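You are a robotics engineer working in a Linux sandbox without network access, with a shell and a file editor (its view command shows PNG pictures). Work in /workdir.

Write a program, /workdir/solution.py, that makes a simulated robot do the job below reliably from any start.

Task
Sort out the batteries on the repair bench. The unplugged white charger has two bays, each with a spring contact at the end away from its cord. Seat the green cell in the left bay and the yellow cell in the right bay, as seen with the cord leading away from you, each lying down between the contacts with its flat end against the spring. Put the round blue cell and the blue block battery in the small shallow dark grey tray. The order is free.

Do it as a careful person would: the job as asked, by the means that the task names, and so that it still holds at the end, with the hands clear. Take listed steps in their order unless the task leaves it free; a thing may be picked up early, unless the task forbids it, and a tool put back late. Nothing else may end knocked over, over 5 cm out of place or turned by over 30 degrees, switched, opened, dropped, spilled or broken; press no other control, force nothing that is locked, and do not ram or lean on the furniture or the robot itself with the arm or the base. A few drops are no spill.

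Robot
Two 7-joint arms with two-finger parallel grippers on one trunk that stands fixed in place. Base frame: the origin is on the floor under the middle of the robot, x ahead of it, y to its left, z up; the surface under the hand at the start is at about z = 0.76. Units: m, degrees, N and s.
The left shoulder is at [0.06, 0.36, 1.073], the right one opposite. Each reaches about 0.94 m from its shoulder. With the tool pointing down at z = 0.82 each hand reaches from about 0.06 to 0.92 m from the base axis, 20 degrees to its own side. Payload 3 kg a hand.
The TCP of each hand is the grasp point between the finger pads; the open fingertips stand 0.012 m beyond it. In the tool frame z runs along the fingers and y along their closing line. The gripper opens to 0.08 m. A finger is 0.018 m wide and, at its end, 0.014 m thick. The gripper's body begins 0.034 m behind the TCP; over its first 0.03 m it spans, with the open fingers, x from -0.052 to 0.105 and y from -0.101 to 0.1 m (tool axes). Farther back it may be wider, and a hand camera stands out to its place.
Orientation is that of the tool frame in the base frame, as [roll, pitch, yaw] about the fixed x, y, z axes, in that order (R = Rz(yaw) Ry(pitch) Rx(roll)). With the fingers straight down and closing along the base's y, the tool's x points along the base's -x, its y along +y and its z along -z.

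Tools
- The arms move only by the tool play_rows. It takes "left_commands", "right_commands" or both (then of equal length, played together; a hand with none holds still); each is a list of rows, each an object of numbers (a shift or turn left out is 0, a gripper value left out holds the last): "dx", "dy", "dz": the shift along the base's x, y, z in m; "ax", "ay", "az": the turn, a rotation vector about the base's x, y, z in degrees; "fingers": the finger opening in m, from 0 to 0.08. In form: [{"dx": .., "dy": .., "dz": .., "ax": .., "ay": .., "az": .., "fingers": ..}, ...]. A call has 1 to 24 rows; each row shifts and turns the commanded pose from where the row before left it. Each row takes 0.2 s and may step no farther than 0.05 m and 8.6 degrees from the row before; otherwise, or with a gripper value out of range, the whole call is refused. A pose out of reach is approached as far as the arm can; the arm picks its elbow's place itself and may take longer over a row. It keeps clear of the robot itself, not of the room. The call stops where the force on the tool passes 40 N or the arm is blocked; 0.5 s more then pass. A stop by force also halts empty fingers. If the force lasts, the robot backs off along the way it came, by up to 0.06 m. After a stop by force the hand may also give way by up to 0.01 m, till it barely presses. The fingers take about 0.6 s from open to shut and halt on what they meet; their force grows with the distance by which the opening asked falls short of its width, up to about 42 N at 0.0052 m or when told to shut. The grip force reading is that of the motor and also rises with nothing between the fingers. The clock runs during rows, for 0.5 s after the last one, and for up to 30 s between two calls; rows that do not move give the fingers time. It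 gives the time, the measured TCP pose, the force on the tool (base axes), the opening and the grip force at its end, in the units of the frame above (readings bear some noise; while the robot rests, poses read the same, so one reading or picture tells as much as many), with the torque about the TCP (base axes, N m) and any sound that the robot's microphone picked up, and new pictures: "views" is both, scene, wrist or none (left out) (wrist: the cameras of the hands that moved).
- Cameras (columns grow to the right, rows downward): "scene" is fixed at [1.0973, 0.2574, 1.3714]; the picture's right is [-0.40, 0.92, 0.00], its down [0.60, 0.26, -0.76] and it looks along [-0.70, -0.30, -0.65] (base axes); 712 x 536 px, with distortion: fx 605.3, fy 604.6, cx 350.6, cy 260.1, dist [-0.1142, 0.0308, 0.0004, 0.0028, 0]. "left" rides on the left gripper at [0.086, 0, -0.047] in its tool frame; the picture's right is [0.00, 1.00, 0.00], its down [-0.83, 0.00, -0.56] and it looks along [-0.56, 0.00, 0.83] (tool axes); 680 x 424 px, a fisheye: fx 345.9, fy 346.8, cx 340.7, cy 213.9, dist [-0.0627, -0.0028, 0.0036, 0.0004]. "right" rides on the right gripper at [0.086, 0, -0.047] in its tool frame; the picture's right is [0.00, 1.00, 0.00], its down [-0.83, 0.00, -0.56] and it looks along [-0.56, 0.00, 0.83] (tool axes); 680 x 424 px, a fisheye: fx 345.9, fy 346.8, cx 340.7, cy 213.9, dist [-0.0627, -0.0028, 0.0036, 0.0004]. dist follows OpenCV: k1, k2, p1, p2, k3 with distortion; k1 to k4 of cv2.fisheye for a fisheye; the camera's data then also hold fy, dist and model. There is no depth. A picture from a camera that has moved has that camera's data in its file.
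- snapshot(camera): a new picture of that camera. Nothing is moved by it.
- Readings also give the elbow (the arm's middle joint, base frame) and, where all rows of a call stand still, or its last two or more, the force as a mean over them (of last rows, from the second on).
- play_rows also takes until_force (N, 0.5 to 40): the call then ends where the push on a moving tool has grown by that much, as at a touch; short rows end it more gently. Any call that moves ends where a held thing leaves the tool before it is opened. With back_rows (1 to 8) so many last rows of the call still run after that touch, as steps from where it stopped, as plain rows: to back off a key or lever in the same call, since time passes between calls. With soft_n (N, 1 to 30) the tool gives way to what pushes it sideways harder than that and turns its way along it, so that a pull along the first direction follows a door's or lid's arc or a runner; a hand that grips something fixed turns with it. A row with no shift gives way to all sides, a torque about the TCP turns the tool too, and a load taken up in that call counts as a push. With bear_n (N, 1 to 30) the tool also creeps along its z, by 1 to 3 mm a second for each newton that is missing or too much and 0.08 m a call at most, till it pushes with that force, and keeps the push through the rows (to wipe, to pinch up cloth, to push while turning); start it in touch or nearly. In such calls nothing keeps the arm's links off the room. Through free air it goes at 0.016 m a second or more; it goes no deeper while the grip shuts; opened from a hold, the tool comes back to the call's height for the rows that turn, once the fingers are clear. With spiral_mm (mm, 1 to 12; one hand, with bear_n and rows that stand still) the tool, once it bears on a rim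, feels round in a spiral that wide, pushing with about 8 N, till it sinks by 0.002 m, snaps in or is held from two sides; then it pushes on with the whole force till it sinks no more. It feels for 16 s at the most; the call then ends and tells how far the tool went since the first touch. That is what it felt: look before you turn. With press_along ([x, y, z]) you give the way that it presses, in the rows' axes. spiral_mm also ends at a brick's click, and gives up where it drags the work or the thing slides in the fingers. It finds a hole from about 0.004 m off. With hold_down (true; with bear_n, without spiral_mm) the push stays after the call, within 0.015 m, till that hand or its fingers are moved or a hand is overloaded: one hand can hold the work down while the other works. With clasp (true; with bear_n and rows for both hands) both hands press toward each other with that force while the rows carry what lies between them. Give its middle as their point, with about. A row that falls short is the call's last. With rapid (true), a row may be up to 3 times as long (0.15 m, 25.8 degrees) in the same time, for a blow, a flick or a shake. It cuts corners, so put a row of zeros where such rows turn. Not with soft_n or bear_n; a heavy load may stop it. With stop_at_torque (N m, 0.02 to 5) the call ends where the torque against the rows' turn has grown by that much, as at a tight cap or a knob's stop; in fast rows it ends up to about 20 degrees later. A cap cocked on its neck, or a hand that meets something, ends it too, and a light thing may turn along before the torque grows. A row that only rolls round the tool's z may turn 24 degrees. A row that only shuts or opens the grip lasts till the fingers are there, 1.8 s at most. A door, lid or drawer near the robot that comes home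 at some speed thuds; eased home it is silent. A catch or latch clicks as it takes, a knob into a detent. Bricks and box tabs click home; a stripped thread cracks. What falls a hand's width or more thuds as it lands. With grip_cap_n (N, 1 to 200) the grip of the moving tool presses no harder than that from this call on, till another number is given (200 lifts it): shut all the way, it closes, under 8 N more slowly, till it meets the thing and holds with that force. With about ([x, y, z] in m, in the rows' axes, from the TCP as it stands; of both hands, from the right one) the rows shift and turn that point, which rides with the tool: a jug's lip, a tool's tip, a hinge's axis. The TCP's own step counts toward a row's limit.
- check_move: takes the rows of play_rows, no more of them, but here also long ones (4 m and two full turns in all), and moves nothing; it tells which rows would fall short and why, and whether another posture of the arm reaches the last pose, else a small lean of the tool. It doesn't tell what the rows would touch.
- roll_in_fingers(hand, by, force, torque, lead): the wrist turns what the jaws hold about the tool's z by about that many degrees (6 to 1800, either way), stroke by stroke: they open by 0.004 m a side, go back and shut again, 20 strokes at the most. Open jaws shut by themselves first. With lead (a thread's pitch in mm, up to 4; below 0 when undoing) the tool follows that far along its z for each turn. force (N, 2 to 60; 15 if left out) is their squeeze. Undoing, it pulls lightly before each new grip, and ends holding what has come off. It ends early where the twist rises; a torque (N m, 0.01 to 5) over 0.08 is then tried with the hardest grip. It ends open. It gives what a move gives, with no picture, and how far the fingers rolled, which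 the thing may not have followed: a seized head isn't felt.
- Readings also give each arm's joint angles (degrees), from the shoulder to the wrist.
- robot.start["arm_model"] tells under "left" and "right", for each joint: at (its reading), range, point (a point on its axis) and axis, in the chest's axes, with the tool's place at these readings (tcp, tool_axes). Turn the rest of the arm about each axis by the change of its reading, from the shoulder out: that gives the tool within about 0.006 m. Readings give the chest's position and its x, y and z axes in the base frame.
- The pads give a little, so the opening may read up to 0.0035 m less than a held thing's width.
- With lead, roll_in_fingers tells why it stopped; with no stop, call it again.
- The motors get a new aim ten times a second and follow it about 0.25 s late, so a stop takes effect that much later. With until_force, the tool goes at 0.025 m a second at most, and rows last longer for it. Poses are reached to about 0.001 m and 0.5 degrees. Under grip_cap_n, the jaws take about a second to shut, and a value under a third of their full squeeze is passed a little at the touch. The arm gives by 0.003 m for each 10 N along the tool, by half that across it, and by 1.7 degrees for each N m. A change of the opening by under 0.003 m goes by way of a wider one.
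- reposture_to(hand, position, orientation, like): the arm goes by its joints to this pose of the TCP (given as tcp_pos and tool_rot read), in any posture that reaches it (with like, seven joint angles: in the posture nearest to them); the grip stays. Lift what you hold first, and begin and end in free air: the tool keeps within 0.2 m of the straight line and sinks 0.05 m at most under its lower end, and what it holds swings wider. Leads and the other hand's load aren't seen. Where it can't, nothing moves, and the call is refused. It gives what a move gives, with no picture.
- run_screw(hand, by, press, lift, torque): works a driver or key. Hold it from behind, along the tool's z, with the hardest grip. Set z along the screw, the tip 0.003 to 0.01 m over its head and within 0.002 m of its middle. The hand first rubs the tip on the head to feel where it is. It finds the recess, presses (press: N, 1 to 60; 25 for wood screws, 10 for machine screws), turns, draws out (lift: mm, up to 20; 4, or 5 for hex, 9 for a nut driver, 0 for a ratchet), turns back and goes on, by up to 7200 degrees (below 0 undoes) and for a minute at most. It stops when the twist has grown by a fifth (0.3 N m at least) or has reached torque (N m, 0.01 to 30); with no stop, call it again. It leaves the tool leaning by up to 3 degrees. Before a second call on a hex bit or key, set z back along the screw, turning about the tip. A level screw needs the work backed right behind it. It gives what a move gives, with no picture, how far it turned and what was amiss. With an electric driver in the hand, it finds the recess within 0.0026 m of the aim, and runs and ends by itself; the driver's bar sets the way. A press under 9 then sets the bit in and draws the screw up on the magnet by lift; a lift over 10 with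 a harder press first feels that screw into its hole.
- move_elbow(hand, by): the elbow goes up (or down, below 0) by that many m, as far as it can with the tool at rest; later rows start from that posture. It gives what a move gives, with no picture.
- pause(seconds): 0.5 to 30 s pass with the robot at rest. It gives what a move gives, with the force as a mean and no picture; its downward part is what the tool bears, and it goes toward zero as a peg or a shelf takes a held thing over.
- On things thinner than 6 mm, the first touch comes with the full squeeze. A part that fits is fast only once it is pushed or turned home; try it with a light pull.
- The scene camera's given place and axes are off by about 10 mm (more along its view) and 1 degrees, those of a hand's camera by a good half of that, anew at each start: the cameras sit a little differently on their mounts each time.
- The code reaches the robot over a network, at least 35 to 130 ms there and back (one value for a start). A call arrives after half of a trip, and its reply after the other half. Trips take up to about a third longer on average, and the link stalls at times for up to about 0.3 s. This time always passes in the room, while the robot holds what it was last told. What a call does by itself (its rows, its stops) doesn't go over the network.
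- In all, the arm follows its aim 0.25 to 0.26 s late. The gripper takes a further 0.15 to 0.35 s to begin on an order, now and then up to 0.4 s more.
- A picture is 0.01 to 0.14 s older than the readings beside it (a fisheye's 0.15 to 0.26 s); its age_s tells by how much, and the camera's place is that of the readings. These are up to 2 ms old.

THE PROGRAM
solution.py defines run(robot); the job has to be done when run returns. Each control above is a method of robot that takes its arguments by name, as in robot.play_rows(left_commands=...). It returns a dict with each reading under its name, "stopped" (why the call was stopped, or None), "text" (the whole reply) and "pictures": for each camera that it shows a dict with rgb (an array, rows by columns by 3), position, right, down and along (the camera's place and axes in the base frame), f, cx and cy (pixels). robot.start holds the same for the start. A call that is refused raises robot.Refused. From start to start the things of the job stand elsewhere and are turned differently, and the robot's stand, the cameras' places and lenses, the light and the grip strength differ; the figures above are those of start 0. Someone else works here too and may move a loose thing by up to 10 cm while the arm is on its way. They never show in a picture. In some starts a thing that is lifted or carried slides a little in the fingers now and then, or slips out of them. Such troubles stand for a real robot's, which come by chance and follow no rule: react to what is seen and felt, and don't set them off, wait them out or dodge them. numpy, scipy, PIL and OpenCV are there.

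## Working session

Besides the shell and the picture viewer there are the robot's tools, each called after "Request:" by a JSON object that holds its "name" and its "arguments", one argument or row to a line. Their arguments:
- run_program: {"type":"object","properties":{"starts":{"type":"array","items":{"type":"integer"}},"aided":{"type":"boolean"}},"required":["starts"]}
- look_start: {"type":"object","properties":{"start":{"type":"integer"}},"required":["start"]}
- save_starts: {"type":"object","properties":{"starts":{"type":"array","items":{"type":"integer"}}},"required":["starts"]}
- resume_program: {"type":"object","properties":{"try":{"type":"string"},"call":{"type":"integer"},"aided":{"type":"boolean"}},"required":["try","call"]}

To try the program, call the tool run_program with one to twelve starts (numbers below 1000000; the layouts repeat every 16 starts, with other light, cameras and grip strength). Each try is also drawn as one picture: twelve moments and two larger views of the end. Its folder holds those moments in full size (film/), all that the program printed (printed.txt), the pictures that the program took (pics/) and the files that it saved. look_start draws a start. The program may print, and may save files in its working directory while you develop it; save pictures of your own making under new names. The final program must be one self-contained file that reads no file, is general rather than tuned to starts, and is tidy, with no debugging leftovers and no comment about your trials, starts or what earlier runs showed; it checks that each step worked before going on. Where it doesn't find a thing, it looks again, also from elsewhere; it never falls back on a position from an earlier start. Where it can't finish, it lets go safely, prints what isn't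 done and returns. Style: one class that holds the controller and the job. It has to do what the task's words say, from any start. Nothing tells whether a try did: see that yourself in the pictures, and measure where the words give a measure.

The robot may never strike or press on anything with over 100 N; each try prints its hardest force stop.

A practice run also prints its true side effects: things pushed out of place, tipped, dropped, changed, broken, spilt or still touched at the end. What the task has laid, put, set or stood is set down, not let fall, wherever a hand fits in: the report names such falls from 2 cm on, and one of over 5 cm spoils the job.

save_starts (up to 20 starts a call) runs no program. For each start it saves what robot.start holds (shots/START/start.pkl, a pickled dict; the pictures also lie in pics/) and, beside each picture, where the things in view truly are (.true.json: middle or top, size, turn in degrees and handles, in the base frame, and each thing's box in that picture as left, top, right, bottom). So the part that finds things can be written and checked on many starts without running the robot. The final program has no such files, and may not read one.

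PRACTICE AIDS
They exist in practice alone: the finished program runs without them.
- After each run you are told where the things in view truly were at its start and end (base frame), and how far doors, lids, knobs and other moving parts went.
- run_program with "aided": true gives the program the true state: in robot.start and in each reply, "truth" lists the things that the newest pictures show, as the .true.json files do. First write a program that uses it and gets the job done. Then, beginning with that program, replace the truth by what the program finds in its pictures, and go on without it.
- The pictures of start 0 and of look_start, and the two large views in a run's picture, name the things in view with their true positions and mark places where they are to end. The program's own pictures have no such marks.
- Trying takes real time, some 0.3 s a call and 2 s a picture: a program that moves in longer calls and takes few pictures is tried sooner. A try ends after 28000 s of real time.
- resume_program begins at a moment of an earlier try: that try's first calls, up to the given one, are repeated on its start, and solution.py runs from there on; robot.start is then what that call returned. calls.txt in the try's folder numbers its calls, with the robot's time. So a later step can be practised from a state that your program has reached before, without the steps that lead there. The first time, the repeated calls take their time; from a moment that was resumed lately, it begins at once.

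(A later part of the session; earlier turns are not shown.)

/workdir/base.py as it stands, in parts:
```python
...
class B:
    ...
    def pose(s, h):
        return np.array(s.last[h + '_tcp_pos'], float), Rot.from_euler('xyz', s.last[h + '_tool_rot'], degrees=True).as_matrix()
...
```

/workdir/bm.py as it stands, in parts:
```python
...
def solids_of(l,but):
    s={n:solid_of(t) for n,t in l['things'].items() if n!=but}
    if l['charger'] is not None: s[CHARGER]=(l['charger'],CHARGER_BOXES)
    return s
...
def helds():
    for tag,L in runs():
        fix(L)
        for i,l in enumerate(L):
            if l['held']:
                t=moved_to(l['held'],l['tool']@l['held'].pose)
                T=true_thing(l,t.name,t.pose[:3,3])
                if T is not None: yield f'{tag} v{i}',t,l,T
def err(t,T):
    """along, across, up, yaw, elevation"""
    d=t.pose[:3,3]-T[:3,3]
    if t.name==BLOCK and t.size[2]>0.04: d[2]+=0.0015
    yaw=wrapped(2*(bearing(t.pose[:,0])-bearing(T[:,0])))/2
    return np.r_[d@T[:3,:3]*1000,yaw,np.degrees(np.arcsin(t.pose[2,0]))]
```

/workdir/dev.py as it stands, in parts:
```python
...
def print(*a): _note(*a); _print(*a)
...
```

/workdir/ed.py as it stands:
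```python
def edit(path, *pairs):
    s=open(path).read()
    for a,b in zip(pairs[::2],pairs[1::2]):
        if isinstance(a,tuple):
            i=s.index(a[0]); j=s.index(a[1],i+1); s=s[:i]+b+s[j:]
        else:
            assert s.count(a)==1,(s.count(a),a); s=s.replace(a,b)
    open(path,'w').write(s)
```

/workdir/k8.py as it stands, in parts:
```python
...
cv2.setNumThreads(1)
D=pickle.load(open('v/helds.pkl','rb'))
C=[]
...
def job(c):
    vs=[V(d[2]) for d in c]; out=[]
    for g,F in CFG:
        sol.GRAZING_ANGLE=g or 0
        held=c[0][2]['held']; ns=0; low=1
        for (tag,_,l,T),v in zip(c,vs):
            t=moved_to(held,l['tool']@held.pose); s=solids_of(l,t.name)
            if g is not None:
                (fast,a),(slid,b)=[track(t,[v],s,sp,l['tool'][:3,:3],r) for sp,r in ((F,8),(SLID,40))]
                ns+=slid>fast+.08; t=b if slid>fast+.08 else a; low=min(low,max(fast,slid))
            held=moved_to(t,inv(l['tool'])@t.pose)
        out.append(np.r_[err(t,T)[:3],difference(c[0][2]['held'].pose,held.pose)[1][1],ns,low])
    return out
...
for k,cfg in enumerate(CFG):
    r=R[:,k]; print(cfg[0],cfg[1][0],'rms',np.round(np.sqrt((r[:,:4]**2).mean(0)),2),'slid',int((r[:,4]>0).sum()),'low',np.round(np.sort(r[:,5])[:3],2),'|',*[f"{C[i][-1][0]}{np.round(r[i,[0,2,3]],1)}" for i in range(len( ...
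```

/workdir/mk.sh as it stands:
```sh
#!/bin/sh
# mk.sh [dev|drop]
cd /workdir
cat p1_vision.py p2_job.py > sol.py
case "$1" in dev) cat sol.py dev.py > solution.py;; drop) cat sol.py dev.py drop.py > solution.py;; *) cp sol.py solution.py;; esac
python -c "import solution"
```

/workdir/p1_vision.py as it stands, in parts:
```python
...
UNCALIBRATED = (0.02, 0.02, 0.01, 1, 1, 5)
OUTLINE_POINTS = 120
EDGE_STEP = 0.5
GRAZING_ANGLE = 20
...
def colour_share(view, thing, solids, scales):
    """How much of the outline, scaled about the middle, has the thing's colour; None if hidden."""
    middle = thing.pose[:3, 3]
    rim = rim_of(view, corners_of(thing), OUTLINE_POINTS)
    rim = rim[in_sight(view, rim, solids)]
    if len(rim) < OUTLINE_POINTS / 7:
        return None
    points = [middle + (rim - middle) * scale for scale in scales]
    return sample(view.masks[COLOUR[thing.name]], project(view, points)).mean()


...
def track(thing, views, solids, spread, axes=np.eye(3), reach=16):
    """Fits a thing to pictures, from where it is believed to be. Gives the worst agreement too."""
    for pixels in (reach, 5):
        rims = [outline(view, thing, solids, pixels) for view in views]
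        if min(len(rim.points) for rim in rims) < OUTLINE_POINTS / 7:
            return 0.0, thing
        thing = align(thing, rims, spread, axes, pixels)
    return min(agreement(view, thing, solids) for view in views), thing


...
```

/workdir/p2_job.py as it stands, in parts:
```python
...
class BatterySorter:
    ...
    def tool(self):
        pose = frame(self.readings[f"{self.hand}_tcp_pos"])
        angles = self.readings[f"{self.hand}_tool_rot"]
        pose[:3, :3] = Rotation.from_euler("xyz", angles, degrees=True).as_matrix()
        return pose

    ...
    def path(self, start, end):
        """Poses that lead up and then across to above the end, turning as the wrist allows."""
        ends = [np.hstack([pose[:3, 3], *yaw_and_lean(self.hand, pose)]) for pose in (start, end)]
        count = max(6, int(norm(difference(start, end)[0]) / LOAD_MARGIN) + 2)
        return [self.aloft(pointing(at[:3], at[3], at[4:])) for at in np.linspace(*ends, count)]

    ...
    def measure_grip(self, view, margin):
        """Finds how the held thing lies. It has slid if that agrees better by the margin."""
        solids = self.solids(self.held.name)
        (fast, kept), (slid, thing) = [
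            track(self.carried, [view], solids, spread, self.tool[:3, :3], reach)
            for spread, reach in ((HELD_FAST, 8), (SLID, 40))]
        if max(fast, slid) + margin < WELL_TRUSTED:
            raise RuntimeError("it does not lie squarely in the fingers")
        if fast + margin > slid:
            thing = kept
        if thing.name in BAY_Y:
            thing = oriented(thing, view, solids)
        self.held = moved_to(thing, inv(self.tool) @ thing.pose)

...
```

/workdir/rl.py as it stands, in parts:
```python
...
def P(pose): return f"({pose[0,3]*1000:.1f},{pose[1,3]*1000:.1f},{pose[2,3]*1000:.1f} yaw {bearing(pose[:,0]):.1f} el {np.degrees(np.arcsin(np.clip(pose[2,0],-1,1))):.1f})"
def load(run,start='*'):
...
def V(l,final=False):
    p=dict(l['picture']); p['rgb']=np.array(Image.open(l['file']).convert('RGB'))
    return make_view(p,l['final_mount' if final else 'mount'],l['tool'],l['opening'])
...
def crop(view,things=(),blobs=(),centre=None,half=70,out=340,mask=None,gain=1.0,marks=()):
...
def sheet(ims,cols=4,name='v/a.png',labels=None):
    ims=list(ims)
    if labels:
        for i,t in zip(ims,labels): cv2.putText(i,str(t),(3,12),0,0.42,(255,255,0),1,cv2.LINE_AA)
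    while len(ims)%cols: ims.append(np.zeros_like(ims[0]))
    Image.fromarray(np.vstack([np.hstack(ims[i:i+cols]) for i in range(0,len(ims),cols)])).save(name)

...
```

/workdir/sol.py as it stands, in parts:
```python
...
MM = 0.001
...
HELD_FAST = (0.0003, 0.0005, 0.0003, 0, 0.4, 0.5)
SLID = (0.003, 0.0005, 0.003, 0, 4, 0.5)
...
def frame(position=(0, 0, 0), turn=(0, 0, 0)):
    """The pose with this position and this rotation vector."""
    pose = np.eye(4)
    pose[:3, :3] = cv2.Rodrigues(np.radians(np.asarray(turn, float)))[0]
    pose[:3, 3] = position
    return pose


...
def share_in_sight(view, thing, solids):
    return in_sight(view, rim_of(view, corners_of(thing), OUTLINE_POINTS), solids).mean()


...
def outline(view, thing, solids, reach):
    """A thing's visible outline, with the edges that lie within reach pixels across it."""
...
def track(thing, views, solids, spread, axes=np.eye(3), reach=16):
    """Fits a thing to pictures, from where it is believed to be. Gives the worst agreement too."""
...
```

Request:
{"name": "run_program", "arguments": {
  "starts": [83,84,86,88,90,91,93,94],
  "aided": true
}}

```text
start 83: the program ran to its end; ended at 427 s after 286 calls; force stops 0; side effects: none; picture: runs/018_start83/film.png
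truly, at the start (base frame, m): rechargeable cell middle [0.666, 0.228, 0.767], turned 134.0 degrees; left charger bay top [0.708, 0.075, 0.786], turned -90.0 degrees; rechargeable cell middle [0.644, -0.06, 0.767], turned 47.0 degrees; right charger bay top [0.708, 0.025, 0.786], turned -90.0 degrees; rechargeable cell middle [0.572, -0.067, 0.767], turned -92.0 degrees; cell tray top [0.457, -0.024, 0.764], turned -110.0 degrees; block battery middle [0.415, 0.165, 0.784], turned -131.0 degrees; left spring contact middle [0.683, 0.075, 0.793], slid to -0.0 (shut 0.0, open 0.005); lesson disc middle [0.845, -0.295, 0.761], turned -50.0 degrees; right spring contact middle [0.683, 0.025, 0.793], slid to -0.0 (shut 0.0, open 0.005); battery charger middle [0.73, 0.05, 0.779], turned -90.0 degrees; music disc middle [0.9, -0.165, 0.761], turned -90.0 degrees; pedal circuit board middle [0.865, 0.3, 0.77], turned -86.0 degrees; string packet middle [0.77, -0.51, 0.763], turned -73.0 degrees; cell tray middle [0.457, -0.024, 0.766], turned -110.0 degrees; open pedal shell middle [0.84, 0.445, 0.778], turned -114.0 degrees
truly, at the end (base frame, m): rechargeable cell middle [0.709, 0.074, 0.793], turned -91.0 degrees; left charger bay top [0.708, 0.075, 0.786], turned -91.0 degrees; rechargeable cell middle [0.708, 0.025, 0.793], turned -91.0 degrees; right charger bay top [0.708, 0.025, 0.786], turned -91.0 degrees; rechargeable cell middle [0.463, -0.011, 0.771], turned -110.0 degrees; cell tray top [0.457, -0.024, 0.764], turned -110.0 degrees; block battery middle [0.455, -0.041, 0.788], turned 160.0 degrees
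truly, parts that move: left spring contact slides from 0 (shut) to 5 (open) mm: -0 at the start, -0 to 2.3 on the way, 1.9 at the end; right spring contact slides from 0 (shut) to 5 (open) mm: -0 at the start, -0 to 2.5 on the way, 2 at the end; disc player play key slides from 0 (shut) to 2 (open) mm: -0 at the start, -0 to -0 on the way, -0 at the end; lead drawer slides from 0 (shut) to 320 (open) mm: 0 at the start, 0 to 0 on the way, 0 at the end; tool drawer slides from 0 (shut) to 320 (open) mm: 0 at the start, 0 to 0 on the way, 0 at the end; soldering station switch turns from -12 (shut) to 12 (open) degrees: -12 at the start, -12 to -12 on the way, -12 at the end; heat knob turns from 0 (shut) to 270 (open) degrees: 0 at the start, 0 to 0 on the way, 0 at the end
The green cell: it slipped out of the fingers.
All four batteries are in place.
views 57 calls 286 real 383 {'play_rows': 251, 'snapshot': 64, 'check_move': 8}

start 84: the program ran to its end; ended at 462 s after 282 calls; force stops 0; side effects: none; picture: runs/018_start84/film.png
truly, at the start (base frame, m): rechargeable cell middle [0.644, 0.196, 0.767], turned 17.0 degrees; left charger bay top [0.708, -0.025, 0.786], turned -90.0 degrees; rechargeable cell middle [0.66, -0.18, 0.767], turned -90.0 degrees; right charger bay top [0.708, -0.075, 0.786], turned -90.0 degrees; rechargeable cell middle [0.594, -0.162, 0.767], turned 94.0 degrees; cell tray top [0.419, -0.01, 0.764], turned 85.0 degrees; block battery middle [0.675, 0.284, 0.784], turned -173.0 degrees; cell tray middle [0.419, -0.01, 0.766], turned 85.0 degrees; right spring contact middle [0.683, -0.075, 0.793], slid to -0.0 (shut 0.0, open 0.005); left spring contact middle [0.683, -0.025, 0.793], slid to -0.0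 (shut 0.0, open 0.005); battery charger middle [0.73, -0.05, 0.779], turned -90.0 degrees; pedal circuit board middle [0.865, 0.2, 0.77], turned -86.0 degrees; open pedal shell middle [0.84, 0.345, 0.778], turned -114.0 degrees; tool drawer middle [0.53, 0.285, 0.623], slid to 0.0 (shut 0.0, open 0.32); lead drawer middle [0.53, -0.385, 0.623], slid to 0.0 (shut 0.0, open 0.32)
truly, at the end (base frame, m): rechargeable cell middle [0.712, -0.025, 0.793], turned -91.0 degrees; left charger bay top [0.712, -0.024, 0.786], turned -91.0 degrees; rechargeable cell middle [0.711, -0.073, 0.793], turned -91.0 degrees; right charger bay top [0.711, -0.074, 0.786], turned -91.0 degrees; rechargeable cell middle [0.419, -0.028, 0.771], turned 86.0 degrees; cell tray top [0.419, -0.01, 0.764], turned 85.0 degrees; block battery middle [0.422, 0.005, 0.788], turned 175.0 degrees
truly, parts that move: right spring contact slides from 0 (shut) to 5 (open) mm: -0 at the start, -0 to 2.6 on the way, 2 at the end; left spring contact slides from 0 (shut) to 5 (open) mm: -0 at the start, -0 to 2.9 on the way, 1.9 at the end; tool drawer slides from 0 (shut) to 320 (open) mm: 0 at the start, 0 to 0 on the way, 0 at the end; lead drawer slides from 0 (shut) to 320 (open) mm: 0 at the start, 0 to 0 on the way, 0 at the end; disc player play key slides from 0 (shut) to 2 (open) mm: -0 at the start, -0 to -0 on the way, -0 at the end; heat knob turns from 0 (shut) to 270 (open) degrees: 0 at the start, 0 to 0 on the way, 0 at the end; soldering station switch turns from -12 (shut) to 12 (open) degrees: -12 at the start, -12 to -12 on the way, -12 at the end
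The blue cell: it slipped out of the fingers.
All four batteries are in place.
views 56 calls 282 real 398 {'play_rows': 266, 'snapshot': 65, 'check_move': 8}

start 86: the program ran to its end; ended at 455 s after 275 calls; force stops 0; side effects: none; picture: runs/018_start86/film.png
truly, at the start (base frame, m): rechargeable cell middle [0.648, 0.163, 0.767], turned -54.0 degrees; left charger bay top [0.708, -0.025, 0.786], turned -90.0 degrees; rechargeable cell middle [0.645, -0.177, 0.767], turned -156.0 degrees; right charger bay top [0.708, -0.075, 0.786], turned -90.0 degrees; rechargeable cell middle [0.562, -0.163, 0.767], turned -38.0 degrees; cell tray top [0.555, 0.028, 0.764], turned -86.0 degrees; block battery middle [0.771, 0.171, 0.784], turned -159.0 degrees; right spring contact middle [0.683, -0.075, 0.793], slid to -0.0 (shut 0.0, open 0.005); cell tray middle [0.555, 0.028, 0.766], turned -86.0 degrees; left spring contact middle [0.683, -0.025, 0.793], slid to -0.0 (shut 0.0, open 0.005); battery charger middle [0.73, -0.05, 0.779], turned -90.0 degrees; lesson disc middle [0.845, -0.395, 0.761], turned -50.0 degrees; open pedal shell middle [0.84, 0.345, 0.778], turned -114.0 degrees; music disc middle [0.9, -0.265, 0.761], turned -90.0 degrees; pedal circuit board middle [0.865, 0.2, 0.77], turned -86.0 degrees
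truly, at the end (base frame, m): rechargeable cell middle [0.71, -0.025, 0.793], turned -90.0 degrees; left charger bay top [0.709, -0.025, 0.786], turned -90.0 degrees; rechargeable cell middle [0.709, -0.074, 0.793], turned -90.0 degrees; right charger bay top [0.709, -0.075, 0.786], turned -90.0 degrees; rechargeable cell middle [0.556, 0.014, 0.771], turned -86.0 degrees; cell tray top [0.555, 0.028, 0.764], turned -85.0 degrees; block battery middle [0.551, 0.044, 0.788], turned -176.0 degrees
truly, parts that move: right spring contact slides from 0 (shut) to 5 (open) mm: -0 at the start, -0 to 2.5 on the way, 2 at the end; left spring contact slides from 0 (shut) to 5 (open) mm: -0 at the start, -0 to 2.2 on the way, 1.9 at the end; soldering station switch turns from -12 (shut) to 12 (open) degrees: -12 at the start, -12 to -12 on the way, -12 at the end; heat knob turns from 0 (shut) to 270 (open) degrees: 0 at the start, 0 to 0 on the way, 0 at the end; disc player play key slides from 0 (shut) to 2 (open) mm: -0 at the start, -0 to -0 on the way, -0 at the end; disc player lid turns from 0 (shut) to 95 (open) degrees: -0 at the start, -0 to -0 on the way, -0 at the end
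The yellow cell: it is no longer where it was.
All four batteries are in place.
views 54 calls 275 real 394 {'play_rows': 259, 'snapshot': 60, 'check_move': 12, 'reposture_to': 2}

start 88: the program ran to its end; ended at 502 s after 312 calls; force stops 0; side effects: none; picture: runs/018_start88/film.png
truly, at the start (base frame, m): rechargeable cell middle [0.777, 0.216, 0.767], turned 95.0 degrees; left charger bay top [0.808, 0.025, 0.786], turned -90.0 degrees; rechargeable cell middle [0.764, -0.148, 0.767], turned -99.0 degrees; right charger bay top [0.808, -0.025, 0.786], turned -90.0 degrees; rechargeable cell middle [0.66, -0.13, 0.767], turned -90.0 degrees; cell tray top [0.522, 0.178, 0.764], turned -133.0 degrees; block battery middle [0.488, 0.089, 0.784], turned 60.0 degrees; cell tray middle [0.522, 0.178, 0.766], turned -133.0 degrees; left spring contact middle [0.783, 0.025, 0.793], slid to -0.0 (shut 0.0, open 0.005); right spring contact middle [0.783, -0.025, 0.793], slid to -0.0 (shut 0.0, open 0.005); battery charger middle [0.83, 0.0, 0.779], turned -90.0 degrees; open pedal shell middle [0.94, 0.395, 0.778], turned -114.0 degrees; pedal circuit board middle [0.965, 0.25, 0.77], turned -86.0 degrees; lesson disc middle [0.945, -0.345, 0.761], turned -50.0 degrees; pliers middle [0.824, 0.575, 0.768], turned -62.0 degrees
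truly, at the end (base frame, m): rechargeable cell middle [0.809, 0.023, 0.793], turned 90.0 degrees; left charger bay top [0.808, 0.025, 0.786], turned -90.0 degrees; rechargeable cell middle [0.809, -0.025, 0.793], turned -90.0 degrees; right charger bay top [0.809, -0.025, 0.786], turned -90.0 degrees; rechargeable cell middle [0.513, 0.168, 0.771], turned -133.0 degrees; cell tray top [0.522, 0.178, 0.764], turned -133.0 degrees; block battery middle [0.532, 0.189, 0.788], turned 137.0 degrees
truly, parts that move: left spring contact slides from 0 (shut) to 5 (open) mm: -0 at the start, -0 to 2.3 on the way, 1.9 at the end; right spring contact slides from 0 (shut) to 5 (open) mm: -0 at the start, -0 to 2.2 on the way, 2 at the end; disc player lid turns from 0 (shut) to 95 (open) degrees: -0 at the start, -0 to -0 on the way, -0 at the end; tool drawer slides from 0 (shut) to 320 (open) mm: 0 at the start, 0 to 0 on the way, 0 at the end; soldering station switch turns from -12 (shut) to 12 (open) degrees: -12 at the start, -12 to -12 on the way, -12 at the end; lead drawer slides from 0 (shut) to 320 (open) mm: 0 at the start, 0 to 0 on the way, 0 at the end; disc player play key slides from 0 (shut) to 2 (open) mm: -0 at the start, -0 to -0 on the way, -0 at the end
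The green cell: it is no longer where it was.
All four batteries are in place.
views 59 calls 312 real 420 {'play_rows': 283, 'snapshot': 65, 'check_move': 10, 'reposture_to': 2}

start 90: the program ran to its end; ended at 539 s after 344 calls; force stops 0; side effects: none; picture: runs/018_start90/film.png
truly, at the start (base frame, m): rechargeable cell middle [0.767, 0.17, 0.767], turned 116.0 degrees; left charger bay top [0.808, 0.025, 0.786], turned -90.0 degrees; rechargeable cell middle [0.785, -0.104, 0.767], turned 156.0 degrees; right charger bay top [0.808, -0.025, 0.786], turned -90.0 degrees; rechargeable cell middle [0.689, -0.124, 0.767], turned 38.0 degrees; cell tray top [0.509, -0.021, 0.764], turned -151.0 degrees; block battery middle [0.748, 0.283, 0.784], turned 65.0 degrees; cell tray middle [0.509, -0.021, 0.766], turned -151.0 degrees; right spring contact middle [0.783, -0.025, 0.793], slid to -0.0 (shut 0.0, open 0.005); left spring contact middle [0.783, 0.025, 0.793], slid to -0.0 (shut 0.0, open 0.005); lead drawer middle [0.63, -0.335, 0.623], slid to 0.0 (shut 0.0, open 0.32); battery charger middle [0.83, 0.0, 0.779], turned -90.0 degrees; lesson disc middle [0.945, -0.345, 0.761], turned -50.0 degrees
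truly, at the end (base frame, m): rechargeable cell middle [0.809, 0.025, 0.793], turned -90.0 degrees; left charger bay top [0.809, 0.026, 0.786], turned -90.0 degrees; rechargeable cell middle [0.809, -0.024, 0.793], turned -90.0 degrees; right charger bay top [0.809, -0.024, 0.786], turned -90.0 degrees; rechargeable cell middle [0.523, -0.014, 0.771], turned 30.0 degrees; cell tray top [0.509, -0.021, 0.764], turned -151.0 degrees; block battery middle [0.496, -0.029, 0.788], turned -61.0 degrees
truly, parts that move: right spring contact slides from 0 (shut) to 5 (open) mm: -0 at the start, -0 to 2.3 on the way, 1.9 at the end; left spring contact slides from 0 (shut) to 5 (open) mm: -0 at the start, -0 to 2.1 on the way, 1.9 at the end; lead drawer slides from 0 (shut) to 320 (open) mm: 0 at the start, 0 to 0 on the way, 0 at the end; tool drawer slides from 0 (shut) to 320 (open) mm: 0 at the start, 0 to 0 on the way, 0 at the end; soldering station switch turns from -12 (shut) to 12 (open) degrees: -12 at the start, -12 to -12 on the way, -12 at the end; heat knob turns from 0 (shut) to 270 (open) degrees: 0 at the start, 0 to 0 on the way, 0 at the end
All four batteries are in place.
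views 65 calls 344 real 449 {'play_rows': 315, 'snapshot': 70, 'check_move': 10}

start 91: the program ran to its end; ended at 466 s after 309 calls; force stops 0; side effects: none; picture: runs/018_start91/film.png
truly, at the start (base frame, m): rechargeable cell middle [0.718, 0.099, 0.767], turned -20.0 degrees; left charger bay top [0.758, -0.025, 0.786], turned -90.0 degrees; rechargeable cell middle [0.71, -0.18, 0.767], turned -90.0 degrees; right charger bay top [0.758, -0.075, 0.786], turned -90.0 degrees; rechargeable cell middle [0.64, -0.165, 0.767], turned 62.0 degrees; cell tray top [0.439, -0.059, 0.764], turned 119.0 degrees; block battery middle [0.496, 0.065, 0.784], turned 18.0 degrees; cell tray middle [0.439, -0.059, 0.766], turned 119.0 degrees; open pedal shell middle [0.89, 0.345, 0.778], turned -114.0 degrees; pliers middle [0.774, 0.526, 0.768], turned -62.0 degrees; pedal circuit board middle [0.915, 0.2, 0.77], turned -86.0 degrees; right spring contact middle [0.733, -0.075, 0.793], slid to -0.0 (shut 0.0, open 0.005); left spring contact middle [0.733, -0.025, 0.793], slid to -0.0 (shut 0.0, open 0.005); lead drawer middle [0.58, -0.385, 0.623], slid to 0.0 (shut 0.0, open 0.32)
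truly, at the end (base frame, m): rechargeable cell middle [0.759, -0.025, 0.793], turned -90.0 degrees; left charger bay top [0.759, -0.025, 0.786], turned -90.0 degrees; rechargeable cell middle [0.759, -0.075, 0.793], turned -90.0 degrees; right charger bay top [0.759, -0.075, 0.786], turned -90.0 degrees; rechargeable cell middle [0.445, -0.073, 0.771], turned 119.0 degrees; cell tray top [0.439, -0.059, 0.764], turned 119.0 degrees; block battery middle [0.431, -0.046, 0.788], turned 29.0 degrees
truly, parts that move: right spring contact slides from 0 (shut) to 5 (open) mm: -0 at the start, -0 to 2.2 on the way, 2 at the end; left spring contact slides from 0 (shut) to 5 (open) mm: -0 at the start, -0 to 2.1 on the way, 1.9 at the end; lead drawer slides from 0 (shut) to 320 (open) mm: 0 at the start, 0 to 0 on the way, 0 at the end; disc player play key slides from 0 (shut) to 2 (open) mm: -0 at the start, -0 to -0 on the way, -0 at the end; tool drawer slides from 0 (shut) to 320 (open) mm: 0 at the start, 0 to 0 on the way, 0 at the end; soldering station switch turns from -12 (shut) to 12 (open) degrees: -12 at the start, -12 to -12 on the way, -12 at the end
The blue cell: it slipped out of the fingers.
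The block battery: it slipped out of the fingers.
All four batteries are in place.
views 59 calls 309 real 410 {'play_rows': 268, 'snapshot': 71, 'check_move': 9}

start 93: the program ran to its end; ended at 537 s after 357 calls; force stops 0; side effects: none; picture: runs/018_start93/film.png
truly, at the start (base frame, m): rechargeable cell middle [0.659, 0.243, 0.767], turned -150.0 degrees; left charger bay top [0.708, 0.025, 0.786], turned -90.0 degrees; rechargeable cell middle [0.665, -0.109, 0.767], turned -92.0 degrees; right charger bay top [0.708, -0.025, 0.786], turned -90.0 degrees; rechargeable cell middle [0.582, -0.112, 0.767], turned 41.0 degrees; cell tray top [0.408, 0.183, 0.764], turned 109.0 degrees; block battery middle [0.518, 0.299, 0.784], turned -21.0 degrees; cell tray middle [0.408, 0.183, 0.766], turned 109.0 degrees; right spring contact middle [0.683, -0.025, 0.793], slid to -0.0 (shut 0.0, open 0.005); left spring contact middle [0.683, 0.025, 0.793], slid to -0.0 (shut 0.0, open 0.005); battery charger middle [0.73, 0.0, 0.779], turned -90.0 degrees; tool drawer middle [0.53, 0.335, 0.623], slid to 0.0 (shut 0.0, open 0.32); open pedal shell middle [0.84, 0.395, 0.778], turned -114.0 degrees; pliers middle [0.724, 0.575, 0.768], turned -62.0 degrees; lesson disc middle [0.845, -0.345, 0.761], turned -50.0 degrees; music disc middle [0.9, -0.215, 0.761], turned -90.0 degrees
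truly, at the end (base frame, m): rechargeable cell middle [0.711, 0.026, 0.793], turned -92.0 degrees; left charger bay top [0.71, 0.026, 0.786], turned -92.0 degrees; rechargeable cell middle [0.709, -0.023, 0.793], turned 88.0 degrees; right charger bay top [0.708, -0.024, 0.786], turned -92.0 degrees; rechargeable cell middle [0.413, 0.169, 0.771], turned 109.0 degrees; cell tray top [0.408, 0.183, 0.764], turned 109.0 degrees; block battery middle [0.402, 0.198, 0.788], turned 18.0 degrees; cell tray middle [0.408, 0.183, 0.766], turned 109.0 degrees
truly, parts that move: right spring contact slides from 0 (shut) to 5 (open) mm: -0 at the start, -0 to 2.2 on the way, 2 at the end; left spring contact slides from 0 (shut) to 5 (open) mm: -0 at the start, -0 to 2.7 on the way, 1.9 at the end; tool drawer slides from 0 (shut) to 320 (open) mm: 0 at the start, 0 to 0 on the way, 0 at the end; lead drawer slides from 0 (shut) to 320 (open) mm: 0 at the start, 0 to 0 on the way, 0 at the end; soldering station switch turns from -12 (shut) to 12 (open) degrees: -12 at the start, -12 to -12 on the way, -12 at the end; heat knob turns from 0 (shut) to 270 (open) degrees: 0 at the start, 0 to 0 on the way, 0 at the end; disc player play key slides from 0 (shut) to 2 (open) mm: -0 at the start, -0 to -0 on the way, -0 at the end; disc player lid turns from 0 (shut) to 95 (open) degrees: -0 at the start, -0 to -0 on the way, -0 at the end
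The green cell: it slipped out of the fingers.
The green cell: it does not lie squarely in the fingers.
The yellow cell: it is no longer where it was.
All four batteries are in place.
views 66 calls 357 real 452 {'play_rows': 306, 'snapshot': 73, 'check_move': 10}

start 94: the program ran to its end; ended at 408 s after 270 calls; force stops 0; side effects: none; picture: runs/018_start94/film.png
truly, at the start (base frame, m): rechargeable cell middle [0.74, 0.151, 0.767], turned 158.0 degrees; left charger bay top [0.808, 0.075, 0.786], turned -90.0 degrees; rechargeable cell middle [0.746, -0.07, 0.767], turned -122.0 degrees; right charger bay top [0.808, 0.025, 0.786], turned -90.0 degrees; rechargeable cell middle [0.683, -0.068, 0.767], turned -91.0 degrees; cell tray top [0.511, 0.034, 0.764], turned 2.0 degrees; block battery middle [0.609, 0.424, 0.784], turned 161.0 degrees; cell tray middle [0.511, 0.034, 0.766], turned 2.0 degrees; right spring contact middle [0.783, 0.025, 0.793], slid to -0.0 (shut 0.0, open 0.005); left spring contact middle [0.783, 0.075, 0.793], slid to -0.0 (shut 0.0, open 0.005); battery charger middle [0.83, 0.05, 0.779], turned -90.0 degrees; lead drawer middle [0.63, -0.285, 0.623], slid to 0.0 (shut 0.0, open 0.32); lesson disc middle [0.945, -0.295, 0.761], turned -50.0 degrees
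truly, at the end (base frame, m): rechargeable cell middle [0.81, 0.075, 0.793], turned -91.0 degrees; left charger bay top [0.809, 0.075, 0.786], turned -91.0 degrees; rechargeable cell middle [0.809, 0.026, 0.793], turned -90.0 degrees; right charger bay top [0.809, 0.025, 0.786], turned -91.0 degrees; rechargeable cell middle [0.527, 0.035, 0.771], turned -179.0 degrees; cell tray top [0.511, 0.034, 0.764], turned 2.0 degrees; block battery middle [0.497, 0.033, 0.788], turned 91.0 degrees
truly, parts that move: right spring contact slides from 0 (shut) to 5 (open) mm: -0 at the start, -0 to 2.5 on the way, 2 at the end; left spring contact slides from 0 (shut) to 5 (open) mm: -0 at the start, -0 to 2.3 on the way, 1.9 at the end; lead drawer slides from 0 (shut) to 320 (open) mm: 0 at the start, 0 to 0 on the way, 0 at the end; tool drawer slides from 0 (shut) to 320 (open) mm: 0 at the start, 0 to 0 on the way, 0 at the end
All four batteries are in place.
views 56 calls 270 real 357 {'play_rows': 240, 'snapshot': 61, 'check_move': 6}
```

```bash
cd /workdir && cat runs/018_*/log.txt | awk '/ grip 7 /{print $7}' | sort -n | tr '\n' ' '; echo; grep -B7 -A4 "squarely" runs/018_start93/log.txt | cut -c1-150; ls runs/018_start93/pics | head -8 | tr '\n' ' '; cat > pv.py <<'E'
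"""pv.py RUN start:x,y[,x,y] ... : polarity pictures from the try's own pictures (no log needed)"""
from rl import *
import json
ims=[];lab=[]
run=int(sys.argv[1])
for a in sys.argv[2:]:
    st,xy=a.split(':'); d=f'runs/{run:03d}_start{st}/pics'
    fs=sorted((f for f in glob.glob(d+'/*.png') if not os.path.basename(f).startswith('000_')),key=lambda f:int(os.path.basename(f).split('_')[0]))
    vs=[]
    for f in fs:
        p=json.load(open(f[:-4]+'.json')); pose=frame(p['position']); pose[:3,:3]=np.c_[p['right'],p['down'],p['along']]
        cam=frame((0.086,0,-0.047)); cam[:3,:3]=np.c_[[0,1,0],[-.83,0,-.56],[-.56,0,.83]]
        vs.append(SimpleNamespace(picture=p,pose=pose,tool=pose@inv(cam),file=f))
    for bay in np.array(xy.split(','),float).reshape(-1,2)/1000:
        i=max(k for k,v in enumerate(vs) if v.tool[2,3]<0.815 and norm(v.tool[:2,3]-bay)<0.022)
        v=vs[i-1]; v.rgb=np.array(Image.open(v.file).convert('RGB')).astype(float); v.clear=np.ones(v.rgb.shape[:2],bool)
        ims.append(crop(v,[],centre=(v.picture['cx'],300),half=110,gain=110/np.median(v.rgb[200:,240:440])*0.8,out=226)); lab.append(f"{st} y{bay[1]*1000:.0f} from {'CORD' if v.pose[0,3]>bay[0] else 'SPRING'}")
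sheet(ims,min(6,len(ims)),labels=lab)
E
python pv.py 18 88:808,25,809,-25 93:710,26,708,-24
```

```text
13.3 13.4 13.4 13.4 13.5 13.5 13.5 13.5 13.5 13.5 13.6 13.6 13.6 13.6 13.6 13.6 13.6 13.6 13.6 13.6 13.7 13.7 13.7 13.8 13.8 13.8 13.8 13.8 13.9 13.9 13.9 14.0 17.3 17.3 17.3 17.4 17.5 17.5 17.6 17.6 17.7 
The green cell: it slipped out of the fingers.
  [243s v34 c158 l] inspect green cell (669.0,189.6,767.0 yaw -46.8 el 0.0) 1.00 votes 1.0 q -7 49 34
  [243s v34 c159 l] grasp cost 3.91 open 0.034 grip (0.0,0.0,7.9 yaw 180.0 el 12.0)
  [263s v35 c170 l]   grip 7 13.6 7.9
  [264s v35 c171 l]   grip 200 12.5 40.5
  [266s v36 c174 l]   held (1.0,0.0,7.4 yaw 180.0 el 12.0) -> (1.6,0.6,7.4 yaw 179.9 el 12.0) ag 1.00 votes 2.00
  [270s v37 c178 l]   held (1.6,0.6,7.4 yaw 179.9 el 12.0) -> (3.4,0.5,8.6 yaw 180.0 el 11.5) ag 1.00 votes 3.00
The green cell: it does not lie squarely in the fingers.
  [283s v38 c193 l]   route bench (540.0,0.0,767.0 yaw 0.1 el 0.0)
  [289s v38 c195 l] release (538.3,0.0,770.3 yaw 0.1 el 0.1) F [0.2, 0.4, -1.3] (-169.8,-0.0,-15.7 yaw -0.0 el 0.1)
  [303s v40 c206 l] inspect green cell (540.6,-0.3,767.0 yaw 0.1 el 0.0) 1.00 votes 2.0 q 10 34 26
  [303s v40 c207 l] grasp cost 0.81 open 0.034 grip (-0.0,0.0,7.6 yaw -0.0 el 10.0)
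000_left.json 000_left.png 000_right.json 000_right.png 000_scene.json 000_scene.png 007_right.json 007_right.png 
```

View /workdir/v/a.png

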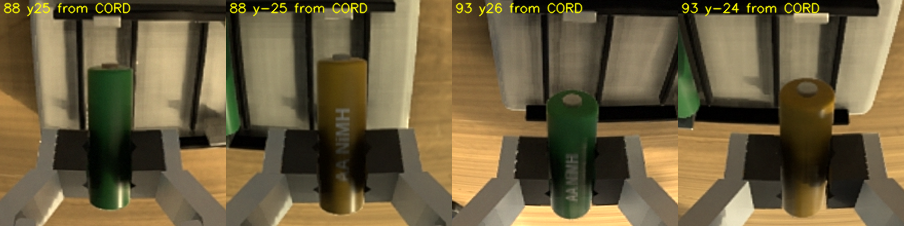

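```bash
cd /workdir && cat > k3.py <<'E'
from bm import *
R=[]
for tag,t,l,T in helds():
    if tag in ('18/93 v36','18/93 v37','18/93 v38'): print(tag,np.round(err(t,T),1))
    if 'insert' not in l['where']: continue
    v=V(l); s=solids_of(l,t.name)
    (fast,a),(slid,b)=[track(t,[v],s,sp,l['tool'][:3,:3],r) for sp,r in ((HELD_FAST,8),(SLID,40))]
    R.append((len(outline(v,t,s,1).points),share_in_sight(v,t,s),fast,slid,tag,np.round(err(t,T)[:3],1),P(l['held'].pose)[-19:]))
R.sort(key=lambda r:r[0])
print(len(R))
for r in R[:12]: print('%d %.2f %.2f %.2f'%r[:4],*r[4:])
E
python k3.py | tail -16
```

```text
18/93 v36 [-0.3  0.1 -0.6 -0.1 -0. ]
18/93 v37 [ -0.2   0.4   3.    0.2 -16.9]
18/93 v38 [-2.7  0.4  1.3  0.4 -2.3]
86
3 0.20 0.00 0.00 16/71 v45 [-0.3 -0.1  0.1] yaw -179.7 el 12.4)
3 0.27 0.00 0.00 17/80 v34 [-3.   1.3 -0.2]  yaw 179.7 el 24.1)
4 0.24 0.00 0.00 16/66 v42 [-1.4 -1.  -1.1] yaw -177.9 el 24.6)
5 0.25 0.00 0.00 16/65 v36 [-1.6  0.2 -0.1] yaw -179.8 el 24.0)
8 0.28 0.00 0.00 14/13 v57 [ 3.8 -1.5  0.9] yaw -179.5 el 15.9)
8 0.28 0.00 0.00 15/27 v73 [-0.6  0.  -0. ]  yaw 179.9 el 12.3)
9 0.21 0.00 0.00 17/66 v42 [-2.1  1.   0.4]  yaw 179.7 el 24.0)
10 0.30 0.00 0.00 17/71 v62 [-3.1  0.6 -2.7]  yaw 179.7 el 25.9)
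10 0.27 0.00 0.00 17/73 v45 [2.  0.2 0.1]  yaw 179.9 el 12.5)
18 0.29 0.00 0.00 18/93 v38 [-2.7  0.4  1.3]  yaw 180.0 el 11.5)
25 0.21 0.98 0.98 11/3 v34 [-0.8 -0.3 -0.7] 5.9 yaw 0.1 el 0.5)
25 0.21 0.84 0.88 15/19 v61 [ 0.7  0.  -0.1] .2 yaw -0.5 el 0.1)
```

```bash
cd /workdir && python - <<'E'
from bm import *
D=[(tag,t,dict(l),T) for tag,t,l,T in helds() if int(tag.split('/')[0])>=10]
pickle.dump(D,open('v/helds.pkl','wb'))
s=open('k8.py').read()
i=s.index('CFG=');j=s.index('def job')
s=s[:i]+"CFG=[(20,(x*MM,.0005,z*MM,0,a,.5)) for x,z,a in ((3,3,4),(2,3,4),(1.5,3,3),(2,4,3),(1.2,4,3))]\n"+s[j:]
s=s.replace('((F,8),(SLID,40))','((HELD_FAST,8),(F,40))').replace("print(cfg[0],cfg[1][0],","print(cfg[1][::2],")
open('k8b.py','w').write(s)
E
python k8b.py | tail
```

```text
(154, 5, 6)
(0.003, 0.003, 4) rms [1.31 0.74 0.81 0.85] slid 9 low [0.7  0.72 0.78] | 10/0 v50[-2.8  0.7  1.3] 10/5 v59[-1.5 -0.6  3.2] 15/27 v45[-1.9 -4.9  2.1] 16/66 v50[-3.7 -2.6  2.8] 16/73 v47[-3.9  1.2  2. ] 17/71 v61[-1.6  3.1  0. ] 17/92 v56[-2.9 -1.5 -0.3] 18/84 v36[-3.5  3.5 -6. ]
(0.002, 0.003, 4) rms [1.3  0.75 0.81 0.97] slid 10 low [0.72 0.75 0.79] | 10/0 v50[-2.8  0.7  1.3] 10/5 v59[-1.4 -0.6  3.3] 15/27 v45[-2.  -4.9  2. ] 16/66 v50[0.1 0.5 6. ] 16/73 v47[-3.8  1.1  1.8] 17/71 v61[-1.6  3.1  0. ] 17/92 v56[-2.9 -1.5 -0.3] 18/84 v36[-3.5  3.5 -6. ] 18/88 v39[ 3.4 -2.6  1.7]
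(0.0015, 0.003, 3) rms [1.37 0.75 0.94 0.89] slid 10 low [0.71 0.72 0.78] | 10/0 v50[-2.8  0.7  1.3] 10/5 v59[-1.4 -0.6  3.4] 15/27 v45[-5.9 -7.7 -1.2] 16/66 v50[0.1 1.  4.5] 16/73 v47[-3.6  1.   1.7] 17/71 v61[-1.6  3.1  0. ] 17/92 v56[-2.9 -1.5 -0.3] 18/84 v36[-3.5  3.4 -5.5] 18/88 v39[ 3.4 -2.5  2. ]
(0.002, 0.004, 3) rms [1.35 0.75 0.8  0.85] slid 11 low [0.71 0.72 0.78] | 10/0 v50[-2.8  0.7  1.3] 10/5 v59[-1.5 -0.6  3.2] 15/27 v45[-1.9 -4.9  2. ] 16/66 v50[0.  1.4 3.1] 16/73 v41[-4.6 -1.2 -3.5] 16/73 v47[-3.7  1.1  1.8] 17/71 v61[-1.6  3.1  0. ] 17/92 v56[-2.9 -1.5 -0.3] 18/84 v36[-3.7  3.1 -4.6] 18/88 v39[ 3.4 -2.6  1.7]
(0.0012, 0.004, 3) rms [1.32 0.75 0.87 0.83] slid 10 low [0.71 0.72 0.78] | 10/0 v50[-2.8  0.7  1.3] 10/5 v59[-1.4 -0.6  3.5] 15/27 v45[-3.7 -6.2  0.5] 16/73 v47[-3.7  1.   1.8] 17/71 v61[-1.6  3.1  0. ] 17/92 v56[-2.9 -1.5 -0.3] 18/84 v36[-3.5  3.4 -5.3] 18/88 v39[ 3.4 -2.6  1.7]
```

```bash
cd /workdir && cat > k4.py <<'E'
from ed import edit
edit('p2_job.py','''        """Finds how the held thing lies. It has slid if that agrees better by the margin."""
        solids = self.solids(self.held.name)
''','''        """Finds how the held thing lies, if enough of it shows.

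        It is taken to have slid only if that agrees better with the picture by the margin.
        """
        solids = self.solids(self.held.name)
        if len(outline(view, self.carried, solids, 1).points) < FEW_POINTS + 3:
            return
''')
edit('p1_vision.py','OUTLINE_POINTS = 120\n','OUTLINE_POINTS, FEW_POINTS = 120, 18\n',
'if len(rim) < OUTLINE_POINTS / 7:','if len(rim) < FEW_POINTS:',
'for rim in rims) < OUTLINE_POINTS / 7:','for rim in rims) < FEW_POINTS:')
E
python k4.py && ./mk.sh && awk 'length>100{print FILENAME": "FNR": "length}' solution.py; wc solution.py; grep -n -i -E "truth|start [0-9]|trial|debug|pickle|open\(" solution.py; (python -m pyflakes solution.py 2>&1 || true) | tail -3; md5sum solution.py; cp solution.py final_v1.py
```

```text
 1449  7958 66210 solution.py
python3.13: No module named pyflakes
cb19c0c096f98e5b88f7b68d0a3a2a4c  solution.py
```

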